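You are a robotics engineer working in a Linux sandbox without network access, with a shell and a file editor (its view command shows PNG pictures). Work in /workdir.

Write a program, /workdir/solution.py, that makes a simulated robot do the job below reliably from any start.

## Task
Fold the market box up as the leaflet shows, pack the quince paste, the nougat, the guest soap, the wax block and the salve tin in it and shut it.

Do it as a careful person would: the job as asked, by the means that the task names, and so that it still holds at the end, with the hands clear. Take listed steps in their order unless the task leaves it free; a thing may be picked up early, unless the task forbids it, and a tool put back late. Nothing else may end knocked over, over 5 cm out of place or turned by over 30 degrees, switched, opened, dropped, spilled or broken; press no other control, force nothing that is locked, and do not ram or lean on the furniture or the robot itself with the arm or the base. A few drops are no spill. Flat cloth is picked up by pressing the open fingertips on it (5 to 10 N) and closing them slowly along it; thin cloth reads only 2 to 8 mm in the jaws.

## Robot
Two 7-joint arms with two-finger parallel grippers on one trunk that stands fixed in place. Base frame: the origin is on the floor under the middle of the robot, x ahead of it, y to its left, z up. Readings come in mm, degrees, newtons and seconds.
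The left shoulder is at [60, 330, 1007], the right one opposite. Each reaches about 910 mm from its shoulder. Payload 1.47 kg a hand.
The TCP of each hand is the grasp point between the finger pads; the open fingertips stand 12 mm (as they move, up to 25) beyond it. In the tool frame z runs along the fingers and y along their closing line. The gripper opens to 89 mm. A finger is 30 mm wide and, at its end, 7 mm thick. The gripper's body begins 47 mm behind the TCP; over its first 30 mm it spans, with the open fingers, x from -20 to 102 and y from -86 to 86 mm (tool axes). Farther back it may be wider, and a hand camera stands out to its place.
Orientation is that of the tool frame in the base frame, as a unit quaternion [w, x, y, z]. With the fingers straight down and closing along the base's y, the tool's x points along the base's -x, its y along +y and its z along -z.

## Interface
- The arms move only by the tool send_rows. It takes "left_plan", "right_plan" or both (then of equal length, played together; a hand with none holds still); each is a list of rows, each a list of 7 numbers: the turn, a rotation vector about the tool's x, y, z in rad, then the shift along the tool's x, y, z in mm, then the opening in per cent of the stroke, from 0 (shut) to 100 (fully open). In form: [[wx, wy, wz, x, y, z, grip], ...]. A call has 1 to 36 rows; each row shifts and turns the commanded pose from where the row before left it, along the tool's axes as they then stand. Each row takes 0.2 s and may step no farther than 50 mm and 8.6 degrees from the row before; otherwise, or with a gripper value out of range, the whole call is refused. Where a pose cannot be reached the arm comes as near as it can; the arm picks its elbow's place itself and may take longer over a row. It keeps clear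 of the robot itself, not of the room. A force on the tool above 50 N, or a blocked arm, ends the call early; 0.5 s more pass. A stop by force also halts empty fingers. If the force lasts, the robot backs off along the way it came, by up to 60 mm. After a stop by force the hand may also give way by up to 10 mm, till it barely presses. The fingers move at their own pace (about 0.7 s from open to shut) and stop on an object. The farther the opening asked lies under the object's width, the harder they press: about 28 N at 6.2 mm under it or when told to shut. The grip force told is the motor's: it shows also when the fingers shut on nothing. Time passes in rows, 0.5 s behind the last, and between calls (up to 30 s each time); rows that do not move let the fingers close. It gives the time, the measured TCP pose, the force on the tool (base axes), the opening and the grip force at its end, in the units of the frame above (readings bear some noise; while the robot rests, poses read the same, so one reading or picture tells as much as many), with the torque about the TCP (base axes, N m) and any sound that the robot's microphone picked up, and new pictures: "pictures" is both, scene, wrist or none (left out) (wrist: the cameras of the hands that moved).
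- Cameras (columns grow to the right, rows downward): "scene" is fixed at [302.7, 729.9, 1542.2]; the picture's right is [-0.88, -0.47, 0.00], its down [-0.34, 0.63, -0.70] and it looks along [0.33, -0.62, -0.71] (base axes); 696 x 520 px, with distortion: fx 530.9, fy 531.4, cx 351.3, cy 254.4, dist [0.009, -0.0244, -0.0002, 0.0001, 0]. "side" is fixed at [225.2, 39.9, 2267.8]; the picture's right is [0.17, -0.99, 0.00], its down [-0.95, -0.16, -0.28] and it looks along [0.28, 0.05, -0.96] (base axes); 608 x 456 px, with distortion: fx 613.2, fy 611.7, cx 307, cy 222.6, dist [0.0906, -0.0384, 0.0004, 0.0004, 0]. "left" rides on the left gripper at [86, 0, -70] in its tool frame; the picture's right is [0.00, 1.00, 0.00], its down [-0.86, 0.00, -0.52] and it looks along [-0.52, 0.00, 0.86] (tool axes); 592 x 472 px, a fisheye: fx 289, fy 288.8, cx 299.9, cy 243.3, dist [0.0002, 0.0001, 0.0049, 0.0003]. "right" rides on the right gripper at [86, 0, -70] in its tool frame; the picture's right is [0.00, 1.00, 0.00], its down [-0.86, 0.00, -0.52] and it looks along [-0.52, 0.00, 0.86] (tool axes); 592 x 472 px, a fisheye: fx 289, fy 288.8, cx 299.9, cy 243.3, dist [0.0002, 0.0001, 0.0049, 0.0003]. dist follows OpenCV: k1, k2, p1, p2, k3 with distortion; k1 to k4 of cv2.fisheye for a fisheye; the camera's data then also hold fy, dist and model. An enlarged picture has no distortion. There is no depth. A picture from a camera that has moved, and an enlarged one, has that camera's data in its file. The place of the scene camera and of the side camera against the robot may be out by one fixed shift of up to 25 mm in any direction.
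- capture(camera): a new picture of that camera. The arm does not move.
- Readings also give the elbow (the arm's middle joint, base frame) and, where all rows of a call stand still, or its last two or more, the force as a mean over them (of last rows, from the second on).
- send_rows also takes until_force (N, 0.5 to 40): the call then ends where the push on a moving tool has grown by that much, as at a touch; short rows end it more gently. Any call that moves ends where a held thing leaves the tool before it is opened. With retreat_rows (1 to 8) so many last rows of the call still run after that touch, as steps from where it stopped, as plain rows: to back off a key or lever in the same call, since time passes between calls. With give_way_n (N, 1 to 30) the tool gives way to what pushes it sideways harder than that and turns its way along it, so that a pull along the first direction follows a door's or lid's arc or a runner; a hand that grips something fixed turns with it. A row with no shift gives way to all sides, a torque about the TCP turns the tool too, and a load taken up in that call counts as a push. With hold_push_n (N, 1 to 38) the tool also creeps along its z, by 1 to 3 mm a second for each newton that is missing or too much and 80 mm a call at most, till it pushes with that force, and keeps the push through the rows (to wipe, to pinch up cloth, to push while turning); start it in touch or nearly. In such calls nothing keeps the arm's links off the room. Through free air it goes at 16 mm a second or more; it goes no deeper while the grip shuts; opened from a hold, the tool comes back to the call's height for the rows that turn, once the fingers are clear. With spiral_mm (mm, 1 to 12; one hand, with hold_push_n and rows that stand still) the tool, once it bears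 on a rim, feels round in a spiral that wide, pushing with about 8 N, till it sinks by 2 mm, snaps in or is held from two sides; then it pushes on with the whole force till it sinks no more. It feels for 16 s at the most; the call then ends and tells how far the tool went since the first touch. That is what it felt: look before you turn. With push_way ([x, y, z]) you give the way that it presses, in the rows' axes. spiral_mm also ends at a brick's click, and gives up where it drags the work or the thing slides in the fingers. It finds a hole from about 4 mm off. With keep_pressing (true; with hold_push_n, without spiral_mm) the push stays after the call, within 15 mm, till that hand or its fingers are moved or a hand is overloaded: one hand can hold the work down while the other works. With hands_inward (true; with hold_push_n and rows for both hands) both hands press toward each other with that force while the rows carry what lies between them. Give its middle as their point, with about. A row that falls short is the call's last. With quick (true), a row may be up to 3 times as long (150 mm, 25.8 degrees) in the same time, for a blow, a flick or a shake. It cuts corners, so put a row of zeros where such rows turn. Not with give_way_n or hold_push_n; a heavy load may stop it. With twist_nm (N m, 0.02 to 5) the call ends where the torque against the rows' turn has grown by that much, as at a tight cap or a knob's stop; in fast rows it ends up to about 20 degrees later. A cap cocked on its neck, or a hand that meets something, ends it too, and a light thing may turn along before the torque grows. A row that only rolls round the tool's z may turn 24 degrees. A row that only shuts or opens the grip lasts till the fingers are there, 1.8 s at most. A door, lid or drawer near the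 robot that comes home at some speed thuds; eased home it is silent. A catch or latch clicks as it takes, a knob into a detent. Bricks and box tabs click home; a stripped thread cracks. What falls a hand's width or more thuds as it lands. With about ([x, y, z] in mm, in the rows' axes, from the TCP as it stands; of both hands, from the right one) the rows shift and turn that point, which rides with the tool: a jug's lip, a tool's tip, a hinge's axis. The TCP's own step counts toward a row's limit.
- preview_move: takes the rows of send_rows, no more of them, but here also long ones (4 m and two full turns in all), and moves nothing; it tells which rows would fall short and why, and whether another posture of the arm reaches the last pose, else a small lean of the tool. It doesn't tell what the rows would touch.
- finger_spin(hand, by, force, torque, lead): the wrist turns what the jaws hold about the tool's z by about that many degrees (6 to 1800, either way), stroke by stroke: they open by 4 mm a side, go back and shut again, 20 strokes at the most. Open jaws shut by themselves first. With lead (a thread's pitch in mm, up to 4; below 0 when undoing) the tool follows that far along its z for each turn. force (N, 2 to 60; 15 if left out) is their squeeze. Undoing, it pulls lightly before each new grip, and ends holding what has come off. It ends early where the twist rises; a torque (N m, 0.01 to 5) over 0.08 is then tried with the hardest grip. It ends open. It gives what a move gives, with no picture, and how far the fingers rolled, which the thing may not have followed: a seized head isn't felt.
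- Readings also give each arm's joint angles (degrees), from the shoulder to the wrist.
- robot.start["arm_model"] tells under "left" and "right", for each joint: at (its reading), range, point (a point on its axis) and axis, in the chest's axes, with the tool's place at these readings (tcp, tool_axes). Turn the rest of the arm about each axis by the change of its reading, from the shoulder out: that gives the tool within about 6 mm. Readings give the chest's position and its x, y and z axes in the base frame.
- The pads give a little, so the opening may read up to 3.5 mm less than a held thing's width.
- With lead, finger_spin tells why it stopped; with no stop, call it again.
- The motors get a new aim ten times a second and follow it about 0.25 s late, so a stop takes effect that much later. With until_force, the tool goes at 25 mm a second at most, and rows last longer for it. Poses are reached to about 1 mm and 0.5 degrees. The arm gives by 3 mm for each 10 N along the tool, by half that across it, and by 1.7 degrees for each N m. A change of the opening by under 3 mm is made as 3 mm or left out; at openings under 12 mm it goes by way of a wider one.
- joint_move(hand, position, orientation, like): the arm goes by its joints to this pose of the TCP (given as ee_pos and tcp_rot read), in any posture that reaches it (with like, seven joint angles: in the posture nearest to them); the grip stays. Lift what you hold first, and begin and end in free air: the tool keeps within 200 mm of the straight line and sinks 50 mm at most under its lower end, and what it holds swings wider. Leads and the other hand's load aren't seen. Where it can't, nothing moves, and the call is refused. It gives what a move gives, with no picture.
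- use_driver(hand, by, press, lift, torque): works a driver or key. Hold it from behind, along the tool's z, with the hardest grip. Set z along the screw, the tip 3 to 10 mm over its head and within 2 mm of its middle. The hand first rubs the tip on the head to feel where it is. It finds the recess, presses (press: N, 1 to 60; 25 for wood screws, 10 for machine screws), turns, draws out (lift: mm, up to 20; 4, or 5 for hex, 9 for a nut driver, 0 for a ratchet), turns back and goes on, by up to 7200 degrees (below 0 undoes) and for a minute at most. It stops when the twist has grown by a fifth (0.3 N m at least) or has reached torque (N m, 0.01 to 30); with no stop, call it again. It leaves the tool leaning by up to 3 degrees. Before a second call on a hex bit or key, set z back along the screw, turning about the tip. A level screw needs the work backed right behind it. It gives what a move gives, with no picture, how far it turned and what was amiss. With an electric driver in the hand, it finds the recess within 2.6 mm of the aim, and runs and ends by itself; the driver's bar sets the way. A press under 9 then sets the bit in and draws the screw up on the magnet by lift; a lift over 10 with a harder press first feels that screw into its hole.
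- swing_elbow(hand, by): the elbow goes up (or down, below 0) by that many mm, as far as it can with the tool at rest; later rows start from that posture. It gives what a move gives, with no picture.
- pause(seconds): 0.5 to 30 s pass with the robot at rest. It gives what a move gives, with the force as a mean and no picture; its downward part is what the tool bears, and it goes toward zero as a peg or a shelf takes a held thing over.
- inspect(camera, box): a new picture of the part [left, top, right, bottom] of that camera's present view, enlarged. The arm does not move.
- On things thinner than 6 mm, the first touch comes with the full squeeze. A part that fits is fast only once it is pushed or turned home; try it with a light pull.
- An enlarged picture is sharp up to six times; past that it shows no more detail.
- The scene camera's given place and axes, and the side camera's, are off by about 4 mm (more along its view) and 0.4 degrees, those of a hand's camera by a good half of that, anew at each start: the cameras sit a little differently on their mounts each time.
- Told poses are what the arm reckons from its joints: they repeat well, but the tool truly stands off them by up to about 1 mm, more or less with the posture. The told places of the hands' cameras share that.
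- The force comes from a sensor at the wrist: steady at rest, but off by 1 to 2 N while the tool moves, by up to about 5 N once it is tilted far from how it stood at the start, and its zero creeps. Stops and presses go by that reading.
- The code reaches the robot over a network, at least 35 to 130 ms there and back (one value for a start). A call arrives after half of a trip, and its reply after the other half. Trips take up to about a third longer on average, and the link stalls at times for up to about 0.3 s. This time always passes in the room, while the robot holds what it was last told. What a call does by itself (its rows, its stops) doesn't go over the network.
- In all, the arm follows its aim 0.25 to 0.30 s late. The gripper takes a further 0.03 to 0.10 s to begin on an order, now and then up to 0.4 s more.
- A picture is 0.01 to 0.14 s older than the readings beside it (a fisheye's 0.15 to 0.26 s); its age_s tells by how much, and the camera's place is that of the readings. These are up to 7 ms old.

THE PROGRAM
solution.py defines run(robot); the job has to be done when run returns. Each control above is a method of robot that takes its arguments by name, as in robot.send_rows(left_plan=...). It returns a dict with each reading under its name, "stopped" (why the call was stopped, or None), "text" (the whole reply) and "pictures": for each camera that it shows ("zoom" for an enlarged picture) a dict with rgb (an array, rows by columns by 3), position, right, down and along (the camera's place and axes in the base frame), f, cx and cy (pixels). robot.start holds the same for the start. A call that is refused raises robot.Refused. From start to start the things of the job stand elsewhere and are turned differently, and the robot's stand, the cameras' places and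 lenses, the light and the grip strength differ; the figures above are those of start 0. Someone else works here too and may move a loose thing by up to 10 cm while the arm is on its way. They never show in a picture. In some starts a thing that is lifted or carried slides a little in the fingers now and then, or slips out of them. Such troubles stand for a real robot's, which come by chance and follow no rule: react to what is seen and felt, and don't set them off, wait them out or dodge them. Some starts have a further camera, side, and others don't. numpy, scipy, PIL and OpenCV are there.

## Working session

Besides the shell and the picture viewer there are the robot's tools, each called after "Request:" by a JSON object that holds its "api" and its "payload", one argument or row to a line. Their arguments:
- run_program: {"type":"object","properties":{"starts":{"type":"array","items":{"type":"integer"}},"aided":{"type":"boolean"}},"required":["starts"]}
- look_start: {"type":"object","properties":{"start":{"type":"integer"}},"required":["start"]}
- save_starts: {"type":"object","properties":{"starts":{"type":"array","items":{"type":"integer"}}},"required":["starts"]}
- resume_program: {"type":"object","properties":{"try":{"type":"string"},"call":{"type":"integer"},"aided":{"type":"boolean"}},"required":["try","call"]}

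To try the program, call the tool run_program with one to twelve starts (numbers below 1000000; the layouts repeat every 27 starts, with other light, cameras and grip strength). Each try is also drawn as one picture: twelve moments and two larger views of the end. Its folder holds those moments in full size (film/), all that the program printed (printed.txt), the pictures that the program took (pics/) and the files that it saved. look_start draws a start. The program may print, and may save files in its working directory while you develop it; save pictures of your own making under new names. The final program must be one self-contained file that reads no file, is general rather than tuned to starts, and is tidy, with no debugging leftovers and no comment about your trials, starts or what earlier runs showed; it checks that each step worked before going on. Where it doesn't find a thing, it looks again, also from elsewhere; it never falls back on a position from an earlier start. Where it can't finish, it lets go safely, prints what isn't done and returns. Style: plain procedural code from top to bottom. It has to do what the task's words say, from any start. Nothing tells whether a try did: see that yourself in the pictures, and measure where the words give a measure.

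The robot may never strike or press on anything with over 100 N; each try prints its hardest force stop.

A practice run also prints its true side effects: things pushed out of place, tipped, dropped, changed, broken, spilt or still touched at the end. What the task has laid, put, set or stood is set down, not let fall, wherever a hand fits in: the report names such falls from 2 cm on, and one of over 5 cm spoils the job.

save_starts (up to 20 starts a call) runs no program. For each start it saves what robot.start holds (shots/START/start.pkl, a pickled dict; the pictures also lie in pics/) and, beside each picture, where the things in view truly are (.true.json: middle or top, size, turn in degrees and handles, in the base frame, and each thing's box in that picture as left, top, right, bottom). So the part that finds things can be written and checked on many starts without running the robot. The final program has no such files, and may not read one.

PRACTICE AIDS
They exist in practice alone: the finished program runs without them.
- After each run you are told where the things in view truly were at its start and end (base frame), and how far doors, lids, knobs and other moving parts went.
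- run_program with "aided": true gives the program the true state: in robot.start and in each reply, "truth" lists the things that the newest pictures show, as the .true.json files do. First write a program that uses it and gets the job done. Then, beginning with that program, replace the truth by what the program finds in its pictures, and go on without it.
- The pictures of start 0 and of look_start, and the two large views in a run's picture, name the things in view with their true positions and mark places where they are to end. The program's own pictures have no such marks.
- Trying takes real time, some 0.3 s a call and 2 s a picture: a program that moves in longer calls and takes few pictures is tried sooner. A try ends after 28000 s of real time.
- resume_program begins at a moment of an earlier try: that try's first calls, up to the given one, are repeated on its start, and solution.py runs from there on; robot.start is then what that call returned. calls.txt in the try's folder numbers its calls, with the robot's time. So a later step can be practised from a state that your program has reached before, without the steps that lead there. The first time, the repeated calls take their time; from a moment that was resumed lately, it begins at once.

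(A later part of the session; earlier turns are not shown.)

```bash
cd /workdir && wc -l src/*.py && cat src/a_base.py src/b_see.py
```

```text
  191 src/a_base.py
  428 src/b_see.py
  259 src/c_move.py
  509 src/d_goods.py
  437 src/e_fold.py
 1824 total
"""Fold the market box, pack the five goods in it and shut it.

Box frame: origin in the middle of the base on the table, y toward the lid, z up.
Lengths are in mm and angles in degrees. A hand's aim is (TCP, rotation, opening).
"""
import contextlib
import re
import time

import cv2
import numpy as np
from scipy.optimize import least_squares
from scipy.spatial.transform import Rotation

HANDS = ('left', 'right')
SHOULDER = {'left': np.array([60., 330., 1007.]), 'right': np.array([60., -330., 1007.])}
OPEN = 88.8
S = {}


class Stuck(Exception):
    """A step did not work."""


def give_up(reason):
    raise Stuck(reason)


# ---------------------------------------------------------------- geometry

def vec(*a):
    return np.array(a, float)


def unit(v):
    v = np.asarray(v, float)
    return v / (np.linalg.norm(v, axis=-1, keepdims=True) + 1e-12)


def sind(a):
    return np.sin(np.radians(a))


def cosd(a):
    return np.cos(np.radians(a))


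def bearing(v):
    return np.degrees(np.arctan2(v[1], v[0]))


def wrap(a, period=360):
    return (a + period / 2) % period - period / 2


def rot(axis, a):
    return cv2.Rodrigues(unit(axis) * np.radians(a))[0]


def rz(a):
    return rot([0, 0, 1], a)


def frame(z, x):
    z = unit(z)
    x = unit(np.asarray(x, float) - z * (z @ x))
    return np.column_stack([x, np.cross(z, x), z])


def down(a):
    """Fingers straight down, the camera toward the bearing a."""
    return frame([0, 0, -1], [cosd(a), sind(a), 0])


def lean(toward, a):
    """Turn that leans the hand's upper end toward a bearing."""
    return rot([-sind(toward), cosd(toward), 0], a)


def inside(polygon, points):
    """Which of the points lie in the polygon."""
    x, y = points[..., 0], points[..., 1]
    result = np.zeros(x.shape, bool)
    for (x0, y0), (x1, y1) in zip(polygon, np.roll(polygon, -1, 0)):
        if y0 != y1:
            result ^= ((y0 > y) != (y1 > y)) & (x < x0 + (y - y0) * (x1 - x0) / (y1 - y0))
    return result


def tip_ahead(gap):
    """How far the fingertips stand beyond the TCP."""
    return float(np.interp(gap, [0, 11, 22, 33, 44, 55, 66.7, 78, OPEN],
                           [24.9, 25.6, 25.8, 25.3, 24.2, 22.4, 20, 16.7, 12.5]))


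def hand_blocks(gap):
    """The hand as blocks (low corner, high corner) in the tool frame."""
    t, g = tip_ahead(gap), gap / 2
    blocks = [((-26, -53, -170), (26, 53, -46)), ((-57, -25, -122), (0, 25, -82))]
    for s in (-1, 1):
        for y0, y1, z0, z1 in ((g, g + 7, t - 16, t), (g, g + 15, t - 50, t - 14),
                               (g - 8, g + 26, t - 62, t - 44), (10, 53 + .38 * gap, -70, t - 58)):
            blocks.append(((-16, min(s * y0, s * y1), z0), (16, max(s * y0, s * y1), z1)))
    return np.array(blocks, float)


# ---------------------------------------------------------------- the blank

def mirrored(points):
    return [(-x, y) for x, y in points]


def both_ways(points):
    return points + mirrored(points)[::-1]


def box_panels():
    """name: (parent, a point of the hinge, its axis, the outline as it lies flat)."""
    panels = {
        'base': (None, (0, 0), (1, 0), both_ways([(86.3, -70.7), (86.3, 70.7)])),
        'front': ('base', (0, -70.7), (-1, 0), both_ways([(86, -70.7), (86, -121.1)])),
        'rim': ('front', (0, -121.1), (-1, 0), both_ways([(85, -121.1), (85, -126.8)])),
        'inner': ('rim', (0, -126.8), (-1, 0), both_ways([(84, -126.8), (81, -177.2)])),
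        'back': ('base', (0, 70.7), (1, 0), both_ways([(86, 70.7), (86, 121.1)])),
        'lid': ('back', (0, 121.1), (1, 0), both_ways([(82.5, 121.1), (82.5, 253.7)])),
        'flap': ('lid', (0, 253.7), (1, 0), both_ways([(78, 253.7), (66, 296.4)]))}
    for side, s in (('right', 1), ('left', -1)):
        flip = list if s > 0 else mirrored
        panels[side + ' side'] = ('base', (s * 86.3, 0), (0, -s), flip(
            [(86.3, -67.6), (137, -67.6), (137, 67.6), (86.3, 67.6)]))
        panels[side + ' front ear'] = (side + ' side', (0, -67.6), (-1, 0), flip(
            [(89, -67.6), (89, -129), (125.3, -129), (135.3, -109), (135.3, -67.6)]))
        panels[side + ' back ear'] = (side + ' side', (0, 67.6), (1, 0), flip(
            [(89, 67.6), (89, 124.2), (125.3, 124.2), (135.3, 104.2), (135.3, 67.6)]))
        panels[side + ' wing'] = ('lid', (s * 82, 0), (0, -s), flip(
            [(82, 126.5), (91, 128), (100, 134), (108, 142), (117, 157), (125.5, 174), (125.5, 231), (82, 247.5)]))
    return {name: (*p[:3], np.array(p[3], float)) for name, p in panels.items()}


PANELS = box_panels()


def folded(angles):
    """For each panel the turn and shift that take it from the flat blank to its place in the box frame."""
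    places = {}
    for name, (parent, point, axis, _) in PANELS.items():
        R, t = places.get(parent, (np.eye(3), vec(0, 0, .9)))
        Q, p = rot([*axis, 0], angles.get(name, 0)), vec(*point, 0)
        places[name] = (R @ Q, t + R @ (p - Q @ p))
    return places


def on_blank(points):
    return np.any([inside(p[3], points) for p in PANELS.values()], 0)


def panel_edges(name, step=6):
    """Points along a panel's outline, their outward normals, and whether the flat blank ends there."""
    corners = PANELS[name][3]
    points, normals = [], []
    for a, b in zip(corners, np.roll(corners, -1, 0)):
        length = np.linalg.norm(b - a)
        normal = unit([b[1] - a[1], a[0] - b[0]])
        normal *= np.sign(normal @ (a - corners.mean(0)))
        count = int(length / step)
        points += [a + (b - a) * (i + .5) / count for i in range(count)]
        normals += [normal] * count
    points, normals = np.array(points), np.array(normals)
    free = ~on_blank(points + 2 * normals) & ~on_blank(points + 6 * normals)
    return np.pad(points, ((0, 0), (0, 1))), np.pad(normals, ((0, 0), (0, 1))), free


EDGES = {name: panel_edges(name) for name in PANELS}
RIM = np.vstack([points[free, :2] for points, _, free in EDGES.values()])


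def set_box(x, y, yaw):
    S['box'] = vec(x, y, yaw)


def W(p):
    """Box frame to base frame."""
    x, y, yaw = S['box']
    return np.asarray(p, float) @ rz(yaw).T + (x, y, S['table'])


def L(p):
    """Base frame to box frame."""
    x, y, yaw = S['box']
    return (np.asarray(p, float) - (x, y, S['table'])) @ rz(yaw)


# ---------------------------------------------------------------- cameras

def camera(view, errors=None):
    """Place and axes (right, down, along as columns) of a view, less the error of the camera's mount."""
    e = (S['mount'] if errors is None else errors)[view['hand']]
    return view['position'] + view['axes'] @ e[:3], view['axes'] @ cv2.Rodrigues(np.radians(e[3:]))[0]


def pixels(view, local):
    """Fisheye projection of points given in the camera's axes."""
    x, y, z = np.moveaxis(local, -1, 0)
    r = np.hypot(x, y) + 1e-9
    t = np.arctan2(r, z)
    t = t * np.polyval([*view['dist'][::-1], 1], np.minimum(t, 1.5) ** 2) / r
    return np.stack([view['cx'] + view['f'] * x * t, view['cy'] + view['fy'] * y * t], -1)


def project(view, points, errors=None):
    position, axes = camera(view, errors)
    return pixels(view, (points - position) @ axes)


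def sample(image, uv):
    flat = uv.reshape(-1, uv.shape[-2], 2).astype(np.float32)
    values = cv2.remap(image, flat[..., 0], flat[..., 1], cv2.INTER_LINEAR)
    return values.reshape(uv.shape[:-1] + image.shape[2:])


def pose(hand, reply=None):
    reply = reply or S['reply']
    w, x, y, z = reply[hand + '_tcp_rot']
    return vec(*reply[hand + '_ee_pos']), Rotation.from_quat([x, y, z, w]).as_matrix()


def other(hand):
    return HANDS[hand == 'left']


def make_view(hand, reply):
    """A hand camera's picture, with what the robot itself hides in it."""
    view = dict(reply['pictures'][hand], hand=hand)
    view['position'] = vec(*view['position'])
    view['axes'] = np.column_stack([view['right'], view['down'], view['along']])
    view['log'] = np.log(view['rgb'].astype(np.float32) + 4)
    height, width = view['rgb'].shape[:2]
    clear = np.zeros((height, width), np.uint8)
    cv2.circle(clear, (int(view['cx']), int(view['cy'])), int(view['f'] * 1.0), 1, -1)
    p, R = pose(hand, reply)
    steps = np.stack(np.meshgrid(*[np.linspace(0, 1, 5)] * 3), -1).reshape(-1, 3)
    for low, high in hand_blocks(reply[hand + '_finger_gap']):
        local = ((low - 1.5 + steps * (high - low + 3)) @ R.T + p - view['position']) @ view['axes']
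        cv2.fillConvexPoly(clear, cv2.convexHull(pixels(view, local).astype(np.int32)), 0)
    clear[:3] = clear[-3:] = 0
    view['clear'] = clear
    p, R = pose(other(hand), reply)
    gap = reply[other(hand) + '_finger_gap']
    wrist, elbow = p - 247 * R[:, 2], vec(*reply[other(hand) + '_elbow'])
    view['arm'] = [(p + R @ (0, s * y, z), r) for s in (-1, 1)
                   for y, z, r in ((gap / 2 + 3, 12, 20), (gap / 2 + 7, -12, 24), (gap / 2 + 15, -40, 40))]
    view['arm'] += [(p + R @ (0, 0, -z), 62) for z in (90, 130, 170, 210)] + [(p + R @ (90, 0, -85), 35)]
    view['arm'] += [(wrist + (elbow - wrist) * s, 75) for s in np.linspace(0, 1, 7)]
    return view


def visible(view, points):
    """Which points are in the picture and not behind the robot."""
    seen = sample(view['clear'].astype(np.float32), project(view, points)) > .99
    rays = points - view['position']
    length = np.linalg.norm(rays, axis=-1)
    for centre, radius in view['arm']:
        along = np.clip(rays @ (centre - view['position']) / length ** 2, 0, 1)
        seen &= np.linalg.norm(along[..., None] * rays + view['position'] - centre, axis=-1) > radius
    return seen


def grid(x0, x1, y0, y1, step, height=0):
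    """Points of a level plane; rows run along x and columns along y."""
    x, y = np.meshgrid(np.arange(x0, x1, step), np.arange(y0, y1, step), indexing='ij')
    return np.stack([x, y, np.full(x.shape, S['table'] + height)], -1).astype(float)


def tones(view, points):
    """Brightness, redness and yellowness at points, as logarithms against the table's wood."""
    if 'wood' not in view:
        near = edge_x(0) + 20 if 'edge' in S else 540
        spots = grid(near, 1000, -450, 550, 12)
        bare = room(spots) > 5 if 'room' in S else spots[..., 0] < near + 260
        values = sample(view['log'], project(view, spots))[visible(view, spots) & bare]
        if len(values) < 30:
            raise Stuck('the table is not in view')
        low, high = np.percentile(values[:, 1], [15, 50])
        view['wood'] = np.median(values[(values[:, 1] >= low) & (values[:, 1] <= high)], 0)
    r, g, b = np.moveaxis(sample(view['log'], project(view, points)) - view['wood'], -1, 0)
    return np.stack([g, r - g, g - b], -1)


def plan_view(views, points):
    """The views' tones merged at the points, the nearer camera counting more, and where any view saw."""
    total, weight = 0, 0
    for view in views:
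        w = visible(view, points) * (400 / np.linalg.norm(points - view['position'], axis=-1)) ** 8
        total, weight = total + w[..., None] * tones(view, points), weight + w
    return total / (weight[..., None] + 1e-12), weight > 0


# ---------------------------------------------------------------- finding the box

def model_edges(view, angles, names):
    """The named panels' edge points that the view sees, as {name: (flat points, flat normals)}."""
    places = folded(angles)
    eye = L(view['position'])
    chosen = {}
    for name in names:
        R, t = places[name]
        points, normals, free = EDGES[name]
        children = [n for n in PANELS if PANELS[n][0] == name] + [name] * (name != 'base')
        for child in children:
            _, point, axis, _ = PANELS[child]
            on_hinge = abs((points[:, :2] - point) @ (axis[1], -axis[0])) < 1
            free = free | on_hinge & (abs(angles.get(child, 0)) > 40)
        if abs((R @ (0, 0, 1))[2]) < .9:
            free = free | ~on_blank(points[:, :2] + 1.5 * normals[:, :2])
        facing = unit(eye - points @ R.T - t) @ R[:, 2]
        points = points + np.outer(np.sign(facing), (0, 0, .9))
        placed = points @ R.T + t
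        seen = free & visible(view, W(placed))
        for cover, (Q, u) in places.items():
            if cover != name:
                a, b = (eye - u) @ Q, (placed - u) @ Q
                crossing = a[2] / (a[2] - b[:, 2] + 1e-9)
                hit = (crossing > 0) & (crossing < 1) & (abs(b[:, 2]) > 1.5)
                seen &= ~(hit & inside(PANELS[cover][3], a + crossing[:, None] * (b - a)))
        if seen.any():
            chosen[name] = (points[seen], normals[seen])
    return chosen


def place_edges(chosen, angles, box, table):
    """Base-frame points and normals of chosen edges."""
    places = folded(angles)
    points = np.vstack([p @ places[n][0].T + places[n][1] for n, (p, _) in chosen.items()])
    normals = np.vstack([v @ places[n][0].T for n, (_, v) in chosen.items()])
    tangents = np.vstack([np.cross(v, (0, 0, 1)) @ places[n][0].T for n, (_, v) in chosen.items()])
    R = rz(box[2])
    return points @ R.T + (box[0], box[1], table), normals @ R.T, tangents @ R.T


def across(view, points, normals, tangents):
    """Picture places of edge points and the picture directions that lead across the edge, off the card."""
    uv = project(view, points)
    way = unit(project(view, points + tangents) - uv)[:, ::-1] * (1, -1)
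    return uv, way * np.where(((project(view, points + normals) - uv) * way).sum(1) < 0, -1, 1)[:, None]


def edge_steps(view, uv, way, reach):
    """Offsets along each way, and how steeply the brightness falls there."""
    offsets = np.arange(-reach - 2, reach + 2.1, .5)
    line = uv[:, None] + offsets[:, None] * way[:, None]
    aside = way[:, None, ::-1] * (1, -1)
    green = view['rgb'][..., 1].astype(np.float32)
    profile = sum(sample(green, line + k * aside) for k in (-1.2, 0, 1.2)) / 3 + 8
    fall = (profile[:, 2:-6] + profile[:, 3:-5] - profile[:, 5:-3] - profile[:, 6:-2])
    return offsets[4:-4], fall / (profile[:, :-8] + profile[:, 8:])


def fit_box(views, names, hinges=(), reaches=(8, 4, 2.5, 2), calibrate=False):
    """Move the box's model, with the named hinges, onto the edges in the views. Gives the share that is found."""
    angles = S['angles']
    prior = np.r_[S['box'], 0, [angles.get(h, 0) for h in hinges]]
    spread = np.r_[30, 30, 15, .5, [12] * len(hinges)]
    now = prior.copy()
    if calibrate:
        now = np.r_[now, S['table'], S['mount']['left'], S['mount']['right']]
        prior = np.r_[prior, S['table'], np.zeros(12)]
        spread = np.r_[spread, S['table doubt'], ([2] * 3 + [.25] * 3) * 2]

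    def unpack(v):
        bent = dict(angles, **dict(zip(hinges, v[4:])))
        if calibrate:
            return v[:3], bent, v[-13], {'left': v[-12:-6], 'right': v[-6:]}
        return v[:3], bent, S['table'], S['mount']

    def misses(v):
        box, bent, table, mount = unpack(v)
        parts = [((project(view, place_edges(chosen, bent, box, table)[0], mount) - target) * way).sum(1) + v[3]
                 for view, chosen, target, way, *_ in matches]
        return np.concatenate(parts)

    def residuals(v):
        return np.r_[misses(v) * weights, (v - prior) / spread * 1.5]

    share = 0
    for reach in reaches:
        matches = []
        for view in views:
            chosen = model_edges(view, angles, names)
            if chosen:
                edges = place_edges(chosen, angles, S['box'], S['table'])
                uv, way = across(view, *edges)
                offsets, fall = edge_steps(view, uv, way, reach)
                flat = edges[0][:, 2] < S['table'] + 3
                fall = np.where(flat[:, None], fall, np.maximum(fall, -.7 * fall))
                best = (np.minimum(fall, .2) + .1 * fall - .06 * (offsets / reach) ** 2).argmax(1)
                near = np.maximum(fall, 0) ** 4 * (abs(offsets - offsets[best, None]) < 1.3) + 1e-12
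                shift = (near * offsets).sum(1) / near.sum(1)
                strength = np.clip((fall[np.arange(len(best)), best] - .03) / .07, 0, 1)
                near = np.maximum(view['f'] * 1.4 / np.linalg.norm(edges[0] - view['position'], axis=1), 1.2)
                matches.append((view, chosen, uv + way * shift[:, None], way, strength, near))
        if sum(len(m[2]) for m in matches) < 20:
            return 0
        strength = np.concatenate([m[4] for m in matches])
        for scale in (reach, reach / 2, max(.5, reach / 4)):
            weights = strength / np.sqrt(1 + (misses(now) / scale) ** 2)
            now = least_squares(residuals, now, method='lm', x_scale=spread, max_nfev=3 * len(now) + 4).x
        S['box'], bent, S['table'], S['mount'] = unpack(now)
        angles.update(bent)
        share = np.mean((abs(misses(now)) < np.concatenate([m[5] for m in matches])) & (strength > .3))
    return share


def carried_by(hinge):
    """A panel and all the panels that turn with it."""
    names = [hinge]
    for name, (parent, *_) in PANELS.items():
        names += [name] * (parent in names)
    return names


def scan_hinge(views, hinge):
    """The angle, out of all that a hinge may have, at which the views best show the edges that turn with it."""
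    scores = []
    for a in range(0, 121, 2):
        angles, found = dict(S['angles'], **{hinge: a}), [[]]
        for view in views:
            chosen = model_edges(view, angles, carried_by(hinge))
            if chosen:
                _, fall = edge_steps(view, *across(view, *place_edges(chosen, angles, S['box'], S['table'])), 3)
                found.append(np.clip((np.maximum(fall, -.7 * fall).max(1) - .03) / .1, 0, 1))
        found = np.concatenate(found)
        scores.append(((found - .35).sum() / np.sqrt(len(found) + 10), a))
    return max(scores)[1]


def search_box(views):
    """Search around the box's last place for where its outline stands out light from the table."""
    shifts = np.stack(np.meshgrid(*[np.arange(-126, 127, 6.)] * 2, [0]), -1).reshape(-1, 1, 3)
    chosen = [model_edges(view, S['angles'], PANELS) for view in views]
    found = []
    for turn in range(-30, 31, 3):
        score = np.zeros(len(shifts))
        for view, edges in zip(views, chosen):
            if edges:
                points, normals, _ = (v[::3] for v in place_edges(edges, S['angles'], S['box'] + (0, 0, turn), S['table']))
                light = np.where(view['clear'], cv2.GaussianBlur(view['log'][..., 1], (0, 0), 2), np.nan)
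                light = np.pad(light[:-1, :-1].astype(np.float32), ((0, 1), (0, 1)), constant_values=np.nan)
                inner, outer = (sample(light, project(view, points + s * normals + shifts)) for s in (-5, 5))
                score += np.clip(np.nan_to_num(inner - outer) * (outer > 0), -.4, .4).sum(1)
        found.append((score.max(), *shifts[score.argmax(), 0, :2], turn))
    S['box'] = S['box'] + max(found)[1:]
    return fit_box(views, PANELS, reaches=(12, 8, 4, 2.5, 2))


def find_blank(views):
    """Search the whole table for the flat blank. Gives the share of its outline that is found."""
    step = 5
    points = grid(200, 1050, -600, 700, step)
    tone, seen = plan_view(views, points)
    card = (seen * np.clip(np.minimum((tone[..., 0] - .35) / .15, (.01 - tone[..., 1]) / .04), -1, 1))
    around = np.stack(np.meshgrid(*[np.arange(-70, 71) * step] * 2, indexing='ij'), -1)
    found = []
    for yaw in range(0, 360, 4):
        shape = on_blank(around @ rz(yaw)[:2, :2]).astype(np.uint8)
        stencil = 2.6 * shape - 1.6 * cv2.dilate(shape, np.ones((11, 11), np.uint8))
        score = cv2.filter2D(card, -1, stencil, borderType=cv2.BORDER_CONSTANT)
        at = np.unravel_index(score.argmax(), score.shape)
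        found.append((score[at], *points[at][:2], wrap(yaw)))
    first = max(found)
    second = max(f for f in found if abs(wrap(f[3] - first[3])) > 90)
    fits = []
    for _, *box in (first, second):
        set_box(*box)
        fits.append((fit_box(views, PANELS, reaches=(10, 5, 3)), *S['box']))
    set_box(*max(fits)[1:])
    return fit_box(views, PANELS, reaches=(3, 2), calibrate=True)


# ---------------------------------------------------------------- the table

def edge_x(y):
    """Where the table's near edge lies."""
    return S['edge'][0] + S['edge'][1] * y


def find_edge(views):
    """Find the table's near edge, where the redder floor gives way to the wood. Gives how clear it is."""
    step = 2
    points = grid(250, 640, -330, 450, step)
    local = L(points)[..., :2]
    card = cv2.dilate(on_blank(local).astype(np.uint8), np.ones((9, 9), np.uint8)) > 0
    total = np.zeros(points.shape[:2], np.float32)
    for view in views:
        tone = tones(view, points)
        good = visible(view, points) & ~card & (points[..., 0] < view['position'][0] + 10)
        floor = np.clip(np.hypot(tone[..., 1], tone[..., 2]) / .09, 0, 1).astype(np.float32)
        change = cv2.filter2D(floor, -1, np.repeat([[1.], [-1.]], 10, 0) / 10)
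        total += change * cv2.erode(good.astype(np.uint8), np.ones((21, 1), np.uint8))
    rows, columns = np.indices(total.shape).astype(np.float32)
    lines = []
    for slope in np.arange(-.25, .25, .004):
        score = cv2.remap(total, columns, rows + np.float32(slope * points[..., 1] / step), cv2.INTER_LINEAR).mean(1)
        lines.append((score.max(), points[score.argmax(), 0, 0] - step / 2, slope))
    score, *S['edge'] = max(lines)
    return score


def map_table(views):
    """How far each spot of the table is from anything that is not bare wood, the box or one of the goods."""
    points = grid(200, 1100, -700, 800, 4)
    free = np.zeros(points.shape[:2], bool)
    for view in views:
        tone = tones(view, points)
        free |= visible(view, points) & (tone[..., 0] < .45) & (np.hypot(tone[..., 1], tone[..., 2]) < .075)
    free |= cv2.dilate(on_blank(L(points)[..., :2]).astype(np.uint8), np.ones((5, 5), np.uint8)) > 0
    for x, y, _ in S['goods'].values():
        free |= np.hypot(points[..., 0] - x, points[..., 1] - y) < 48
    free = cv2.medianBlur(free.astype(np.uint8), 7)
    free[points[..., 0] < edge_x(points[..., 1]) + 15] = 1
    count, parts, stats, _ = cv2.connectedComponentsWithStats(1 - free)
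    free[stats[parts, cv2.CC_STAT_AREA] < 150] = 1
    S['room'] = 4 * (cv2.distanceTransform(free, cv2.DIST_L2, 5) - cv2.distanceTransform(1 - free, cv2.DIST_L2, 5))


def room(points):
    """Distance from the leaflet, the wall and the table's ends."""
    cells = np.round((np.asarray(points)[..., :2] - (200, -700)) / 4).astype(int)
    cells = np.clip(cells, 0, np.array(S['room'].shape) - 1)
    return S['room'][cells[..., 0], cells[..., 1]]


# ---------------------------------------------------------------- the goods

def block(length, width):
    return vec(length / 2, width / 2) * [(1, 1), (-1, 1), (-1, -1), (1, -1)]


def regular(corners, radius):
    a = np.arange(corners) * 360 / corners
    return radius * np.column_stack([cosd(a), sind(a)])


HEIGHT = 20
# A good's outline and the turn that repeats it; the outline, hue and least depth of its coloured face, and how far
# down the colour goes; the ways to grip it as (bearing of the closing line, width), the first of them for packing;
# its place in the box.
GOODS = {
    'quince paste': dict(outline=block(70, 36), repeat=180, face=block(70, 36), hue=(10, 48), depth=.3, skirt=20,
                         grips=((90, 36), (0, 70)), slot=(39, -27)),
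    'nougat': dict(outline=block(70, 34), repeat=180, face=block(70, 34), hue=(130, 195), depth=.24, skirt=20,
                   grips=((90, 34), (0, 70)), slot=(-39, -27)),
    'wax block': dict(outline=regular(6, 24), repeat=60, face=regular(6, 24), hue=(60, 110), depth=.3, skirt=20,
                      grips=((0, 42),), slot=(-52, 25)),
    'salve tin': dict(outline=regular(24, 23), repeat=15, face=regular(24, 23), hue=(335, 368), depth=.42, skirt=7,
                      grips=((0, 46),), slot=(52, 25)),
    'guest soap': dict(outline=block(56, 40), repeat=180, face=block(40, 28), hue=(205, 250), depth=.26, skirt=0,
                       grips=((0, 56), (90, 40)), slot=(0, 30))}


def colour_mask(name, tone):
    hue = np.degrees(np.arctan2(tone[..., 2], tone[..., 1]))
    low, high = GOODS[name]['hue']
    mask = ((hue - low) % 360 < high - low) & (np.hypot(tone[..., 1], tone[..., 2]) > GOODS[name]['depth'])
    return mask & (tone[..., 0] > (-.4 if name == 'guest soap' else -1.4))


def outside_silhouette(outline, skirt, points, place, eye):
    """How far points of the level of its top lie outside a good's silhouette; eye is relative to that level."""
    top = outline @ rz(place[2])[:2, :2].T + place[:2]
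    foot = eye[:2] + (top - eye[:2]) * eye[2] / (eye[2] + skirt)
    sides = np.roll(top, -1, 0) - top
    normals = unit(np.vstack([sides, eye[:2] - place[:2], place[:2] - eye[:2]]))[:, ::-1] * (1, -1)
    return (points @ normals.T - (np.vstack([top, foot]) @ normals.T).max(0)).max(1)


def spot_good(name, view, points):
    """The best match for a good in a plan view: (misfit, [x, y, yaw]), or None."""
    good, step = GOODS[name], points[1, 0, 0] - points[0, 0, 0]
    tone, seen = tones(view, points), visible(view, points) & (points[..., 0] > edge_x(points[..., 1]) - 20)
    mask = (colour_mask(name, tone) & seen).astype(np.uint8)
    mask = cv2.morphologyEx(mask, cv2.MORPH_OPEN, np.ones((2, 2), np.uint8), anchor=(0, 0), borderValue=0)
    mask = np.pad(mask[:-1, :-1], ((1, 0), (1, 0)))
    _, parts = cv2.connectedComponents(cv2.dilate(mask, np.ones((int(8 / step) | 1,) * 2, np.uint8)))
    sure = cv2.erode(seen.astype(np.uint8), np.ones((5, 5), np.uint8), borderValue=0)
    area = cv2.contourArea(good['face'].astype(np.float32))
    eye = view['position'] - (0, 0, points[0, 0, 2])

    def outside(place):
        return outside_silhouette(good['face'], good['skirt'], rim, place, eye)

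    matches = []
    for part in np.flatnonzero(np.bincount((parts * mask).ravel())[1:] * step ** 2 > .2 * area) + 1:
        hull = cv2.convexHull(cv2.findNonZero((parts == part) * mask))
        filled = cv2.fillConvexPoly(np.zeros_like(mask), hull, 1)
        border = (filled > cv2.erode(filled, np.ones((3, 3), np.uint8))) & (mask > 0)
        rim = points[border & (sure > 0)][:, :2]
        around = cv2.dilate(filled, np.ones((5, 5), np.uint8)) > filled
        on_white = np.median(tone[around][:, 0]) > max(.15, np.median(tone[filled > 0][:, 0]) + .06)
        sized = .45 < cv2.contourArea(hull) * step ** 2 / area < 2.4 and len(rim) * step > 60
        if sized and (on_white or name != 'guest soap'):
            middle = points[filled > 0][:, :2].mean(0)
            start = min((vec(*middle, a) for a in range(0, good['repeat'], 15)), key=lambda v: np.std(outside(v)))
            fit = least_squares(lambda v: np.r_[outside(v) - v[3], .1 * len(rim) ** .5 * v[3]],
                                np.r_[start, 0], loss='soft_l1', max_nfev=25)
            misfit = np.mean(abs(fit.fun)) + .4 * abs(fit.x[3]) + 3 * (1 - len(rim) / border.sum())
            matches.append((misfit, fit.x[:3]))
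    return min(matches, key=lambda m: m[0], default=None)


def find_goods(views, names, points):
    """Look for goods within a plan grid at the level of their tops. Gives {name: [x, y, yaw]}."""
    found = {}
    for view in views:
        for name in names:
            match = spot_good(name, view, points)
            if match and match[0] < 3.5:
                misfit = match[0] + np.linalg.norm(match[1][:2] - view['position'][:2]) / 300
                found[name] = min(found.get(name, (np.inf,)), (misfit, match[1]), key=lambda m: m[0])
    return {name: place for name, (_, place) in found.items()}
```

```bash
cd /workdir && cat src/c_move.py && cat dev/x1.py
```

```text
# ---------------------------------------------------------------- moving

def call(name, **arguments):
    reply = getattr(S['robot'], name)(**arguments)
    S['reply'] = {**S['reply'], **reply}
    S['clicks'] += ''.join(re.findall(r'heard:.*', reply['text'])).count('click')
    return reply


def gap_of(hand):
    return S['reply'][hand + '_finger_gap']


def tip_at(p, R, gap=0):
    """Aim that puts the middle between the fingertips at a point of the base frame."""
    return np.asarray(p, float) - R[:, 2] * tip_ahead(gap), R, gap


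def tip(p, R, gap=0):
    """The same in the box frame."""
    return tip_at(W(p), rz(S['box'][2]) @ R, gap)


def finger(p, side, R, gap):
    """Aim that puts the tip of the finger on the given side at p."""
    return tip(np.asarray(p, float) - R[:, 1] * np.sign(R[:, 1] @ side) * (gap / 2 + 3.3), R, gap)


def touch(p, normal, R):
    """Aim at which the shut fingers' rounded end touches a face at p."""
    d = -R.T @ normal
    corner = vec(11.5 * np.tanh(8 * d[0]), 6.5 * np.tanh(8 * d[1]), -4)
    return tip(p - R @ (corner + 4 * vec(d[0], 0, d[2]) / max(np.hypot(d[0], d[2]), .3)), R)


def tip_drop(R):
    """How far the lowest corner of the shut fingertips lies under their middle."""
    return 11.5 * abs(R[2, 0]) + 4 * (np.hypot(R[2, 0], R[2, 2]) - abs(R[2, 2])) + 6.5 * abs(R[2, 1])


def here(hand, shift=(0, 0, 0), gap=None):
    """Aim at a shift, in the box's axes, from where the hand is."""
    p, R = pose(hand)
    return p + rz(S['box'][2]) @ shift, R, S['gap'][hand] if gap is None else gap


def within_reach(hand, p, R, gap):
    """An aim, drawn in toward the shoulder if the arm would be stretched."""
    arm = p - 247 * R[:, 2] - SHOULDER[hand]
    level = np.linalg.norm(arm[:2])
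    return p - unit(arm * (1, 1, 0)) * max(0, level - np.sqrt(710 ** 2 - arm[2] ** 2)), R, gap


def raised(hand, height):
    """Aim above the hand, with the fingertips that high over the table."""
    p, R = pose(hand)
    return within_reach(hand, p + (0, 0, max(5, S['table'] + height - p[2] - 25 * R[2, 2])), R, S['gap'][hand])


def turn_between(a, b):
    return Rotation.from_matrix(a[1].T @ b[1]).as_rotvec()


def row(a, b):
    return [float(v) for v in (*turn_between(a, b), *(a[1].T @ (b[0] - a[0])), np.clip(b[2] / OPEN * 100, 0, 100))]


def lay_out(starts, aims, step, turn):
    """Cut the hands' lists of aims into steps of a row each, the hands keeping pace."""
    ways = {hand: [starts[hand]] for hand in aims}
    for i in range(max(map(len, aims.values()))):
        legs = {hand: (ways[hand][-1], aims[hand][min(i, len(aims[hand]) - 1)]) for hand in aims}
        size = max(max(np.linalg.norm(b[0] - a[0]) / step, np.degrees(np.linalg.norm(turn_between(a, b))) / turn)
                   for a, b in legs.values())
        count = max(1, int(np.ceil(size - 1e-6)))
        for hand, (a, b) in legs.items():
            w = turn_between(a, b)
            ways[hand] += [(a[0] + (b[0] - a[0]) * s, a[1] @ cv2.Rodrigues(w * s)[0], b[2])
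                           for s in np.arange(1, count + 1) / count]
    return ways


def go(left=None, right=None, step=45, turn=8.4, rest=0, onward=False, holding=False, short_ok=False, **options):
    """Move through aims. With onward the rows go on from the last aim, not from the pose that a load has bent."""
    aims = {h: a if isinstance(a, list) else [a] for h, a in zip(HANDS, (left, right)) if a is not None}
    aims = {h: a + a[-1:] * (max(map(len, aims.values())) - len(a) + rest) for h, a in aims.items()}
    while True:
        starts = {h: S['aim'][h] if onward and h in S['aim'] else (*pose(h), S['gap'][h]) for h in aims}
        ways = lay_out(starts, aims, step, turn)
        total = len(next(iter(ways.values()))) - 1
        done = min(total, 36)
        reply = call('send_rows', **options,
                     **{h + '_plan': [row(a, b) for a, b in zip(way[:done], way[1:])] for h, way in ways.items()})
        stop, short = reply['stopped'] or '', 'out of reach' in reply['text']
        if stop:
            done = min(done, int(re.search(r'stopped in row (\d+)|$', reply['text']).group(1) or done))
        for hand, way in ways.items():
            S['gap'][hand], S['aim'][hand] = way[done][2], way[done]
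            if stop or short:
                del S['aim'][hand]
        if 'left the tool' in stop and not holding:
            done = min(done, total - 1)
        elif stop and 'as was asked' not in stop and 'left the tool' not in stop:
            raise Stuck(stop)
        elif short and not short_ok:
            raise Stuck(re.search(r'.*out of reach.*', reply['text']).group())
        elif stop or short or done == total:
            return reply
        aims, onward = {h: way[done + 1:] for h, way in ways.items()}, True


def outward(hand, p):
    return bearing(np.asarray(p)[:2] - SHOULDER[hand][:2])


def tilt_and_yaw(hand, aim, twist=0):
    """Split an aim's rotation into a lean and a bearing, taken on the side that the wrist's range allows."""
    p, R = aim[:2]
    axis = np.cross((0, 0, -1), R[:, 2])
    tilt = unit(axis) * np.arctan2(np.linalg.norm(axis), -R[2, 2])
    middle = outward(hand, p - 247 * R[:, 2]) + twist
    return tilt, middle + wrap(bearing(cv2.Rodrigues(-tilt)[0] @ R[:, 0]) - middle)


def fly(left=None, right=None, speed=2, **options):
    """Move through free air, turning the way round that keeps the last joint off its ends."""
    ways = {}
    for hand, aims in zip(HANDS, (left, right)):
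        if aims is None:
            continue
        a = (*pose(hand), S['gap'][hand])
        tilt_a, yaw_a = tilt_and_yaw(hand, a, S['reply'][hand + '_joint angles'][6] * (1 if hand == 'left' else -1))
        ways[hand] = []
        for b in aims if isinstance(aims, list) else [aims]:
            tilt_b, yaw_b = tilt_and_yaw(hand, b)
            angle = np.hypot(yaw_b - yaw_a, np.degrees(np.linalg.norm(tilt_b - tilt_a)))
            count = max(1, int(np.ceil(max(np.linalg.norm(b[0] - a[0]) / 45, angle / 7.5) / speed)))
            for s in np.arange(1, count + 1) / count:
                R = cv2.Rodrigues(tilt_a + (tilt_b - tilt_a) * s)[0] @ down(yaw_a + (yaw_b - yaw_a) * s)
                ways[hand].append((a[0] + (b[0] - a[0]) * s, R, b[2]))
            a, tilt_a, yaw_a = b, tilt_b, yaw_b
    if speed > 1:
        options['quick'] = True
    go(**ways, step=49 * speed, turn=8.5 * speed, **options)
    if any(np.linalg.norm(pose(hand)[0] - way[-1][0]) > 2 for hand, way in ways.items()):
        call('pause', seconds=.7)


def unwind(*hands):
    """Rows let an elbow wander: bring it back, high and a little outward. For hands in free air."""
    for hand in hands:
        p, R = pose(hand)
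        mirror = 1 if hand == 'right' else -1
        toward = outward(hand, p - 247 * R[:, 2])
        natural = vec(mirror * toward - 30, 28, 30, 110, 0, 55, mirror * (toward - tilt_and_yaw(hand, (p, R))[1]))
        target = dict(hand=hand, position=p.tolist(), orientation=vec(*S['reply'][hand + '_tcp_rot']).tolist())
        for share in (1, .5, 1, .3, .5, 1):
            joints = vec(*S['reply'][hand + '_joint angles'])
            if abs(joints[2] - 20) < 25:
                break
            with contextlib.suppress(S['robot'].Refused):
                call('joint_move', like=(joints + share * (natural - joints)).tolist(), **target)


def press_down(hand, force):
    """Press on what lies under the hand, take out the sideways strain, and keep pressing till the hand is moved."""
    way = [float(v) for v in pose(hand)[1].T @ (0, 0, -1)]
    free = vec(*S['reply'][hand + '_force'])
    go(**{hand: here(hand)}, rest=2, hold_push_n=force, keep_pressing=True, push_way=way)
    p, R, gap = here(hand)
    strain = (S['reply'][hand + '_force'] - free) * (1, 1, 0)
    go(**{hand: (p + strain / 4, R, gap)}, rest=1, hold_push_n=force, keep_pressing=True, push_way=way)
    del S['aim'][hand]


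def parked(hand):
    """The way to where a hand waits, beside the work."""
    return [raised(hand, 150), tip_at((430, SHOULDER[hand][1] * 1.1, S['table'] + 240), down(0))]


def look(*hands):
    """Views from the hands' cameras, once these have come to rest."""
    time.sleep(.3)
    views = []
    for hand in hands:
        call('capture', camera=hand)
        views.append(make_view(hand, S['reply']))
    return views


def locate(views, *hinges):
    """Fit the box and the named hinges to views; nothing is changed where they don't show it about as expected."""
    before = S['box'], S['angles']
    for reaches in ((8, 4, 2.5, 2), (24, 16, 12, 8, 4, 2.5, 2)):
        S['angles'] = dict(before[1])
        if fit_box(views, PANELS, hinges, reaches) > .6:
            return True
        S['box'], S['angles'] = before
    return False


def from_above(*hands, height=250):
    """Views from well above the box."""
    middle = W((0, 80 * abs(sind(S['box'][2])), height))
    fly(**{h: [raised(h, 170), within_reach(h, *tip_at(middle + (0, 100 * s, 0), down(60 * s), S['gap'][h]))]
           for h, s in zip(HANDS, (1, -1)) if h in hands})
    unwind(*hands)
    return look(*hands)


def overview(*hands):
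    """Find the box from above, even if it has been moved. Gives the views."""
    for height in (250, 310):
        views = from_above(*hands, height=height)
        before = S['box']
        if locate(views) or search_box(views) > .55:
            return views
        S['box'] = before
    raise Stuck('the box is not to be seen')


def bent(views, hinge, angle, leeway):
    """Whether the views show the box with a hinge standing at about this angle."""
    S['angles'][hinge] = angle
    found = locate(views)
    seen = scan_hinge(views, hinge)
    if abs(seen - angle) > leeway:
        S['angles'][hinge] = seen
    return found and abs(seen - angle) <= leeway


def holds(hand):
    return S['gap'][hand] == 0 and gap_of(hand) > 1


def let_go(hand):
    """Open the hand if it grips something, and lift it over the walls."""
    if holds(hand):
        go(**{hand: here(hand, gap=min(gap_of(hand) + 30, OPEN))}, rest=1)
        if hand + ' side' in S['angles'] and S['angles'].get('inner', 0) < 80:
            S['angles'][hand + ' side'] = 70
    go(**{hand: raised(hand, 72)})


def persist(what, attempt, *arguments):
    """Repeat an attempt till its own check shows that it has worked, looking afresh before each repeat."""
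    for turn in range(3):
        try:
            if turn:
                let_go('right')
                let_go('left')
                overview(*HANDS)
            if attempt(*arguments):
                return
        except Stuck as trouble:
            print('A try was broken off: %s.' % trouble)
    raise Stuck(what)
def tr(tag, **kw):
    opts = {k: v for k, v in kw.items() if k not in HANDS}
    aims = {h: kw[h] if isinstance(kw[h], list) else [kw[h]] for h in HANDS if h in kw}
    for i in range(max(map(len, aims.values()))):
        go(**{h: a[min(i, len(a) - 1)] for h, a in aims.items()}, onward=i > 0, **opts); T('%s%d' % (tag, i))
def on_top(a, back=90):
    normal, s = vec(0, sind(a), cosd(a)), 66 + a / 12
    p = vec(0, 70.7 + 50.4 * cosd(back) - s * cosd(a), .9 + 50.4 * sind(back) + s * sind(a))
    return touch(p + .9 * normal, normal, lean(90, np.interp(a, [20, 90], [44, 52])) @ down(0))
def exp():
    S['clicks'] = 0
    locate(look('right'))
    fly(right=[raised('right', 90), flank(-95, 90, 35)], left=[raised('left', 170), behind(290, 150, 60)])
    go(right=[flank(-85, 40, 35), flank(-68, 40, 35)], left=[behind(270, 75, 60), behind(210, 62, 60)]); T('in')
    go(left=[behind(73.7 + 160 * cosd(a), 160 * sind(a), np.interp(a, [30, 88], [60, 52])) for a in range(30, 89, 8)]
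       + [on_top(90)]); T('90')
    go(left=[on_top(a) for a in (80, 70, 60)]); T('60')
    tr('top', left=[on_top(50), on_top(40, 89), on_top(30, 87), on_top(22, 86)])
    call('capture', camera='left')
    go(right=[flank(-80, 38, 35), flank(-100, 38, 35), flank(-110, 75, 8)]); T('off')
    S['angles'].update(back=86, lid=72)
    locate(look('right'), 'lid', 'flap'); T('looked')
    tr('flap', right=[flank(-88, 75, 8), flank(-82, 68, 8), flank(-70, 61, 6), flank(-58, 58, 4)], step=10)
    tr('in', left=[on_top(a, 86) for a in (17, 12, 9)], right=[flank(-58, 57, 4), flank(-58, 56, 4), flank(-60, 56, 4)], step=5)
    go(right=[flank(-75, 58, 10), flank(-110, 80, 20)]); T('away')
    tr('home', left=[on_top(4, 87), on_top(1, 89), on_top(-1.5, 90)], step=5)
    go(left=[here('left', (0, 5, 25)), here('left', (0, 60, 80))]); T('free')
    S['angles'].update(back=89, flap=87)
    print(bent(look(*HANDS), 'lid', 92, 7))
    raise Stuck('end')
```

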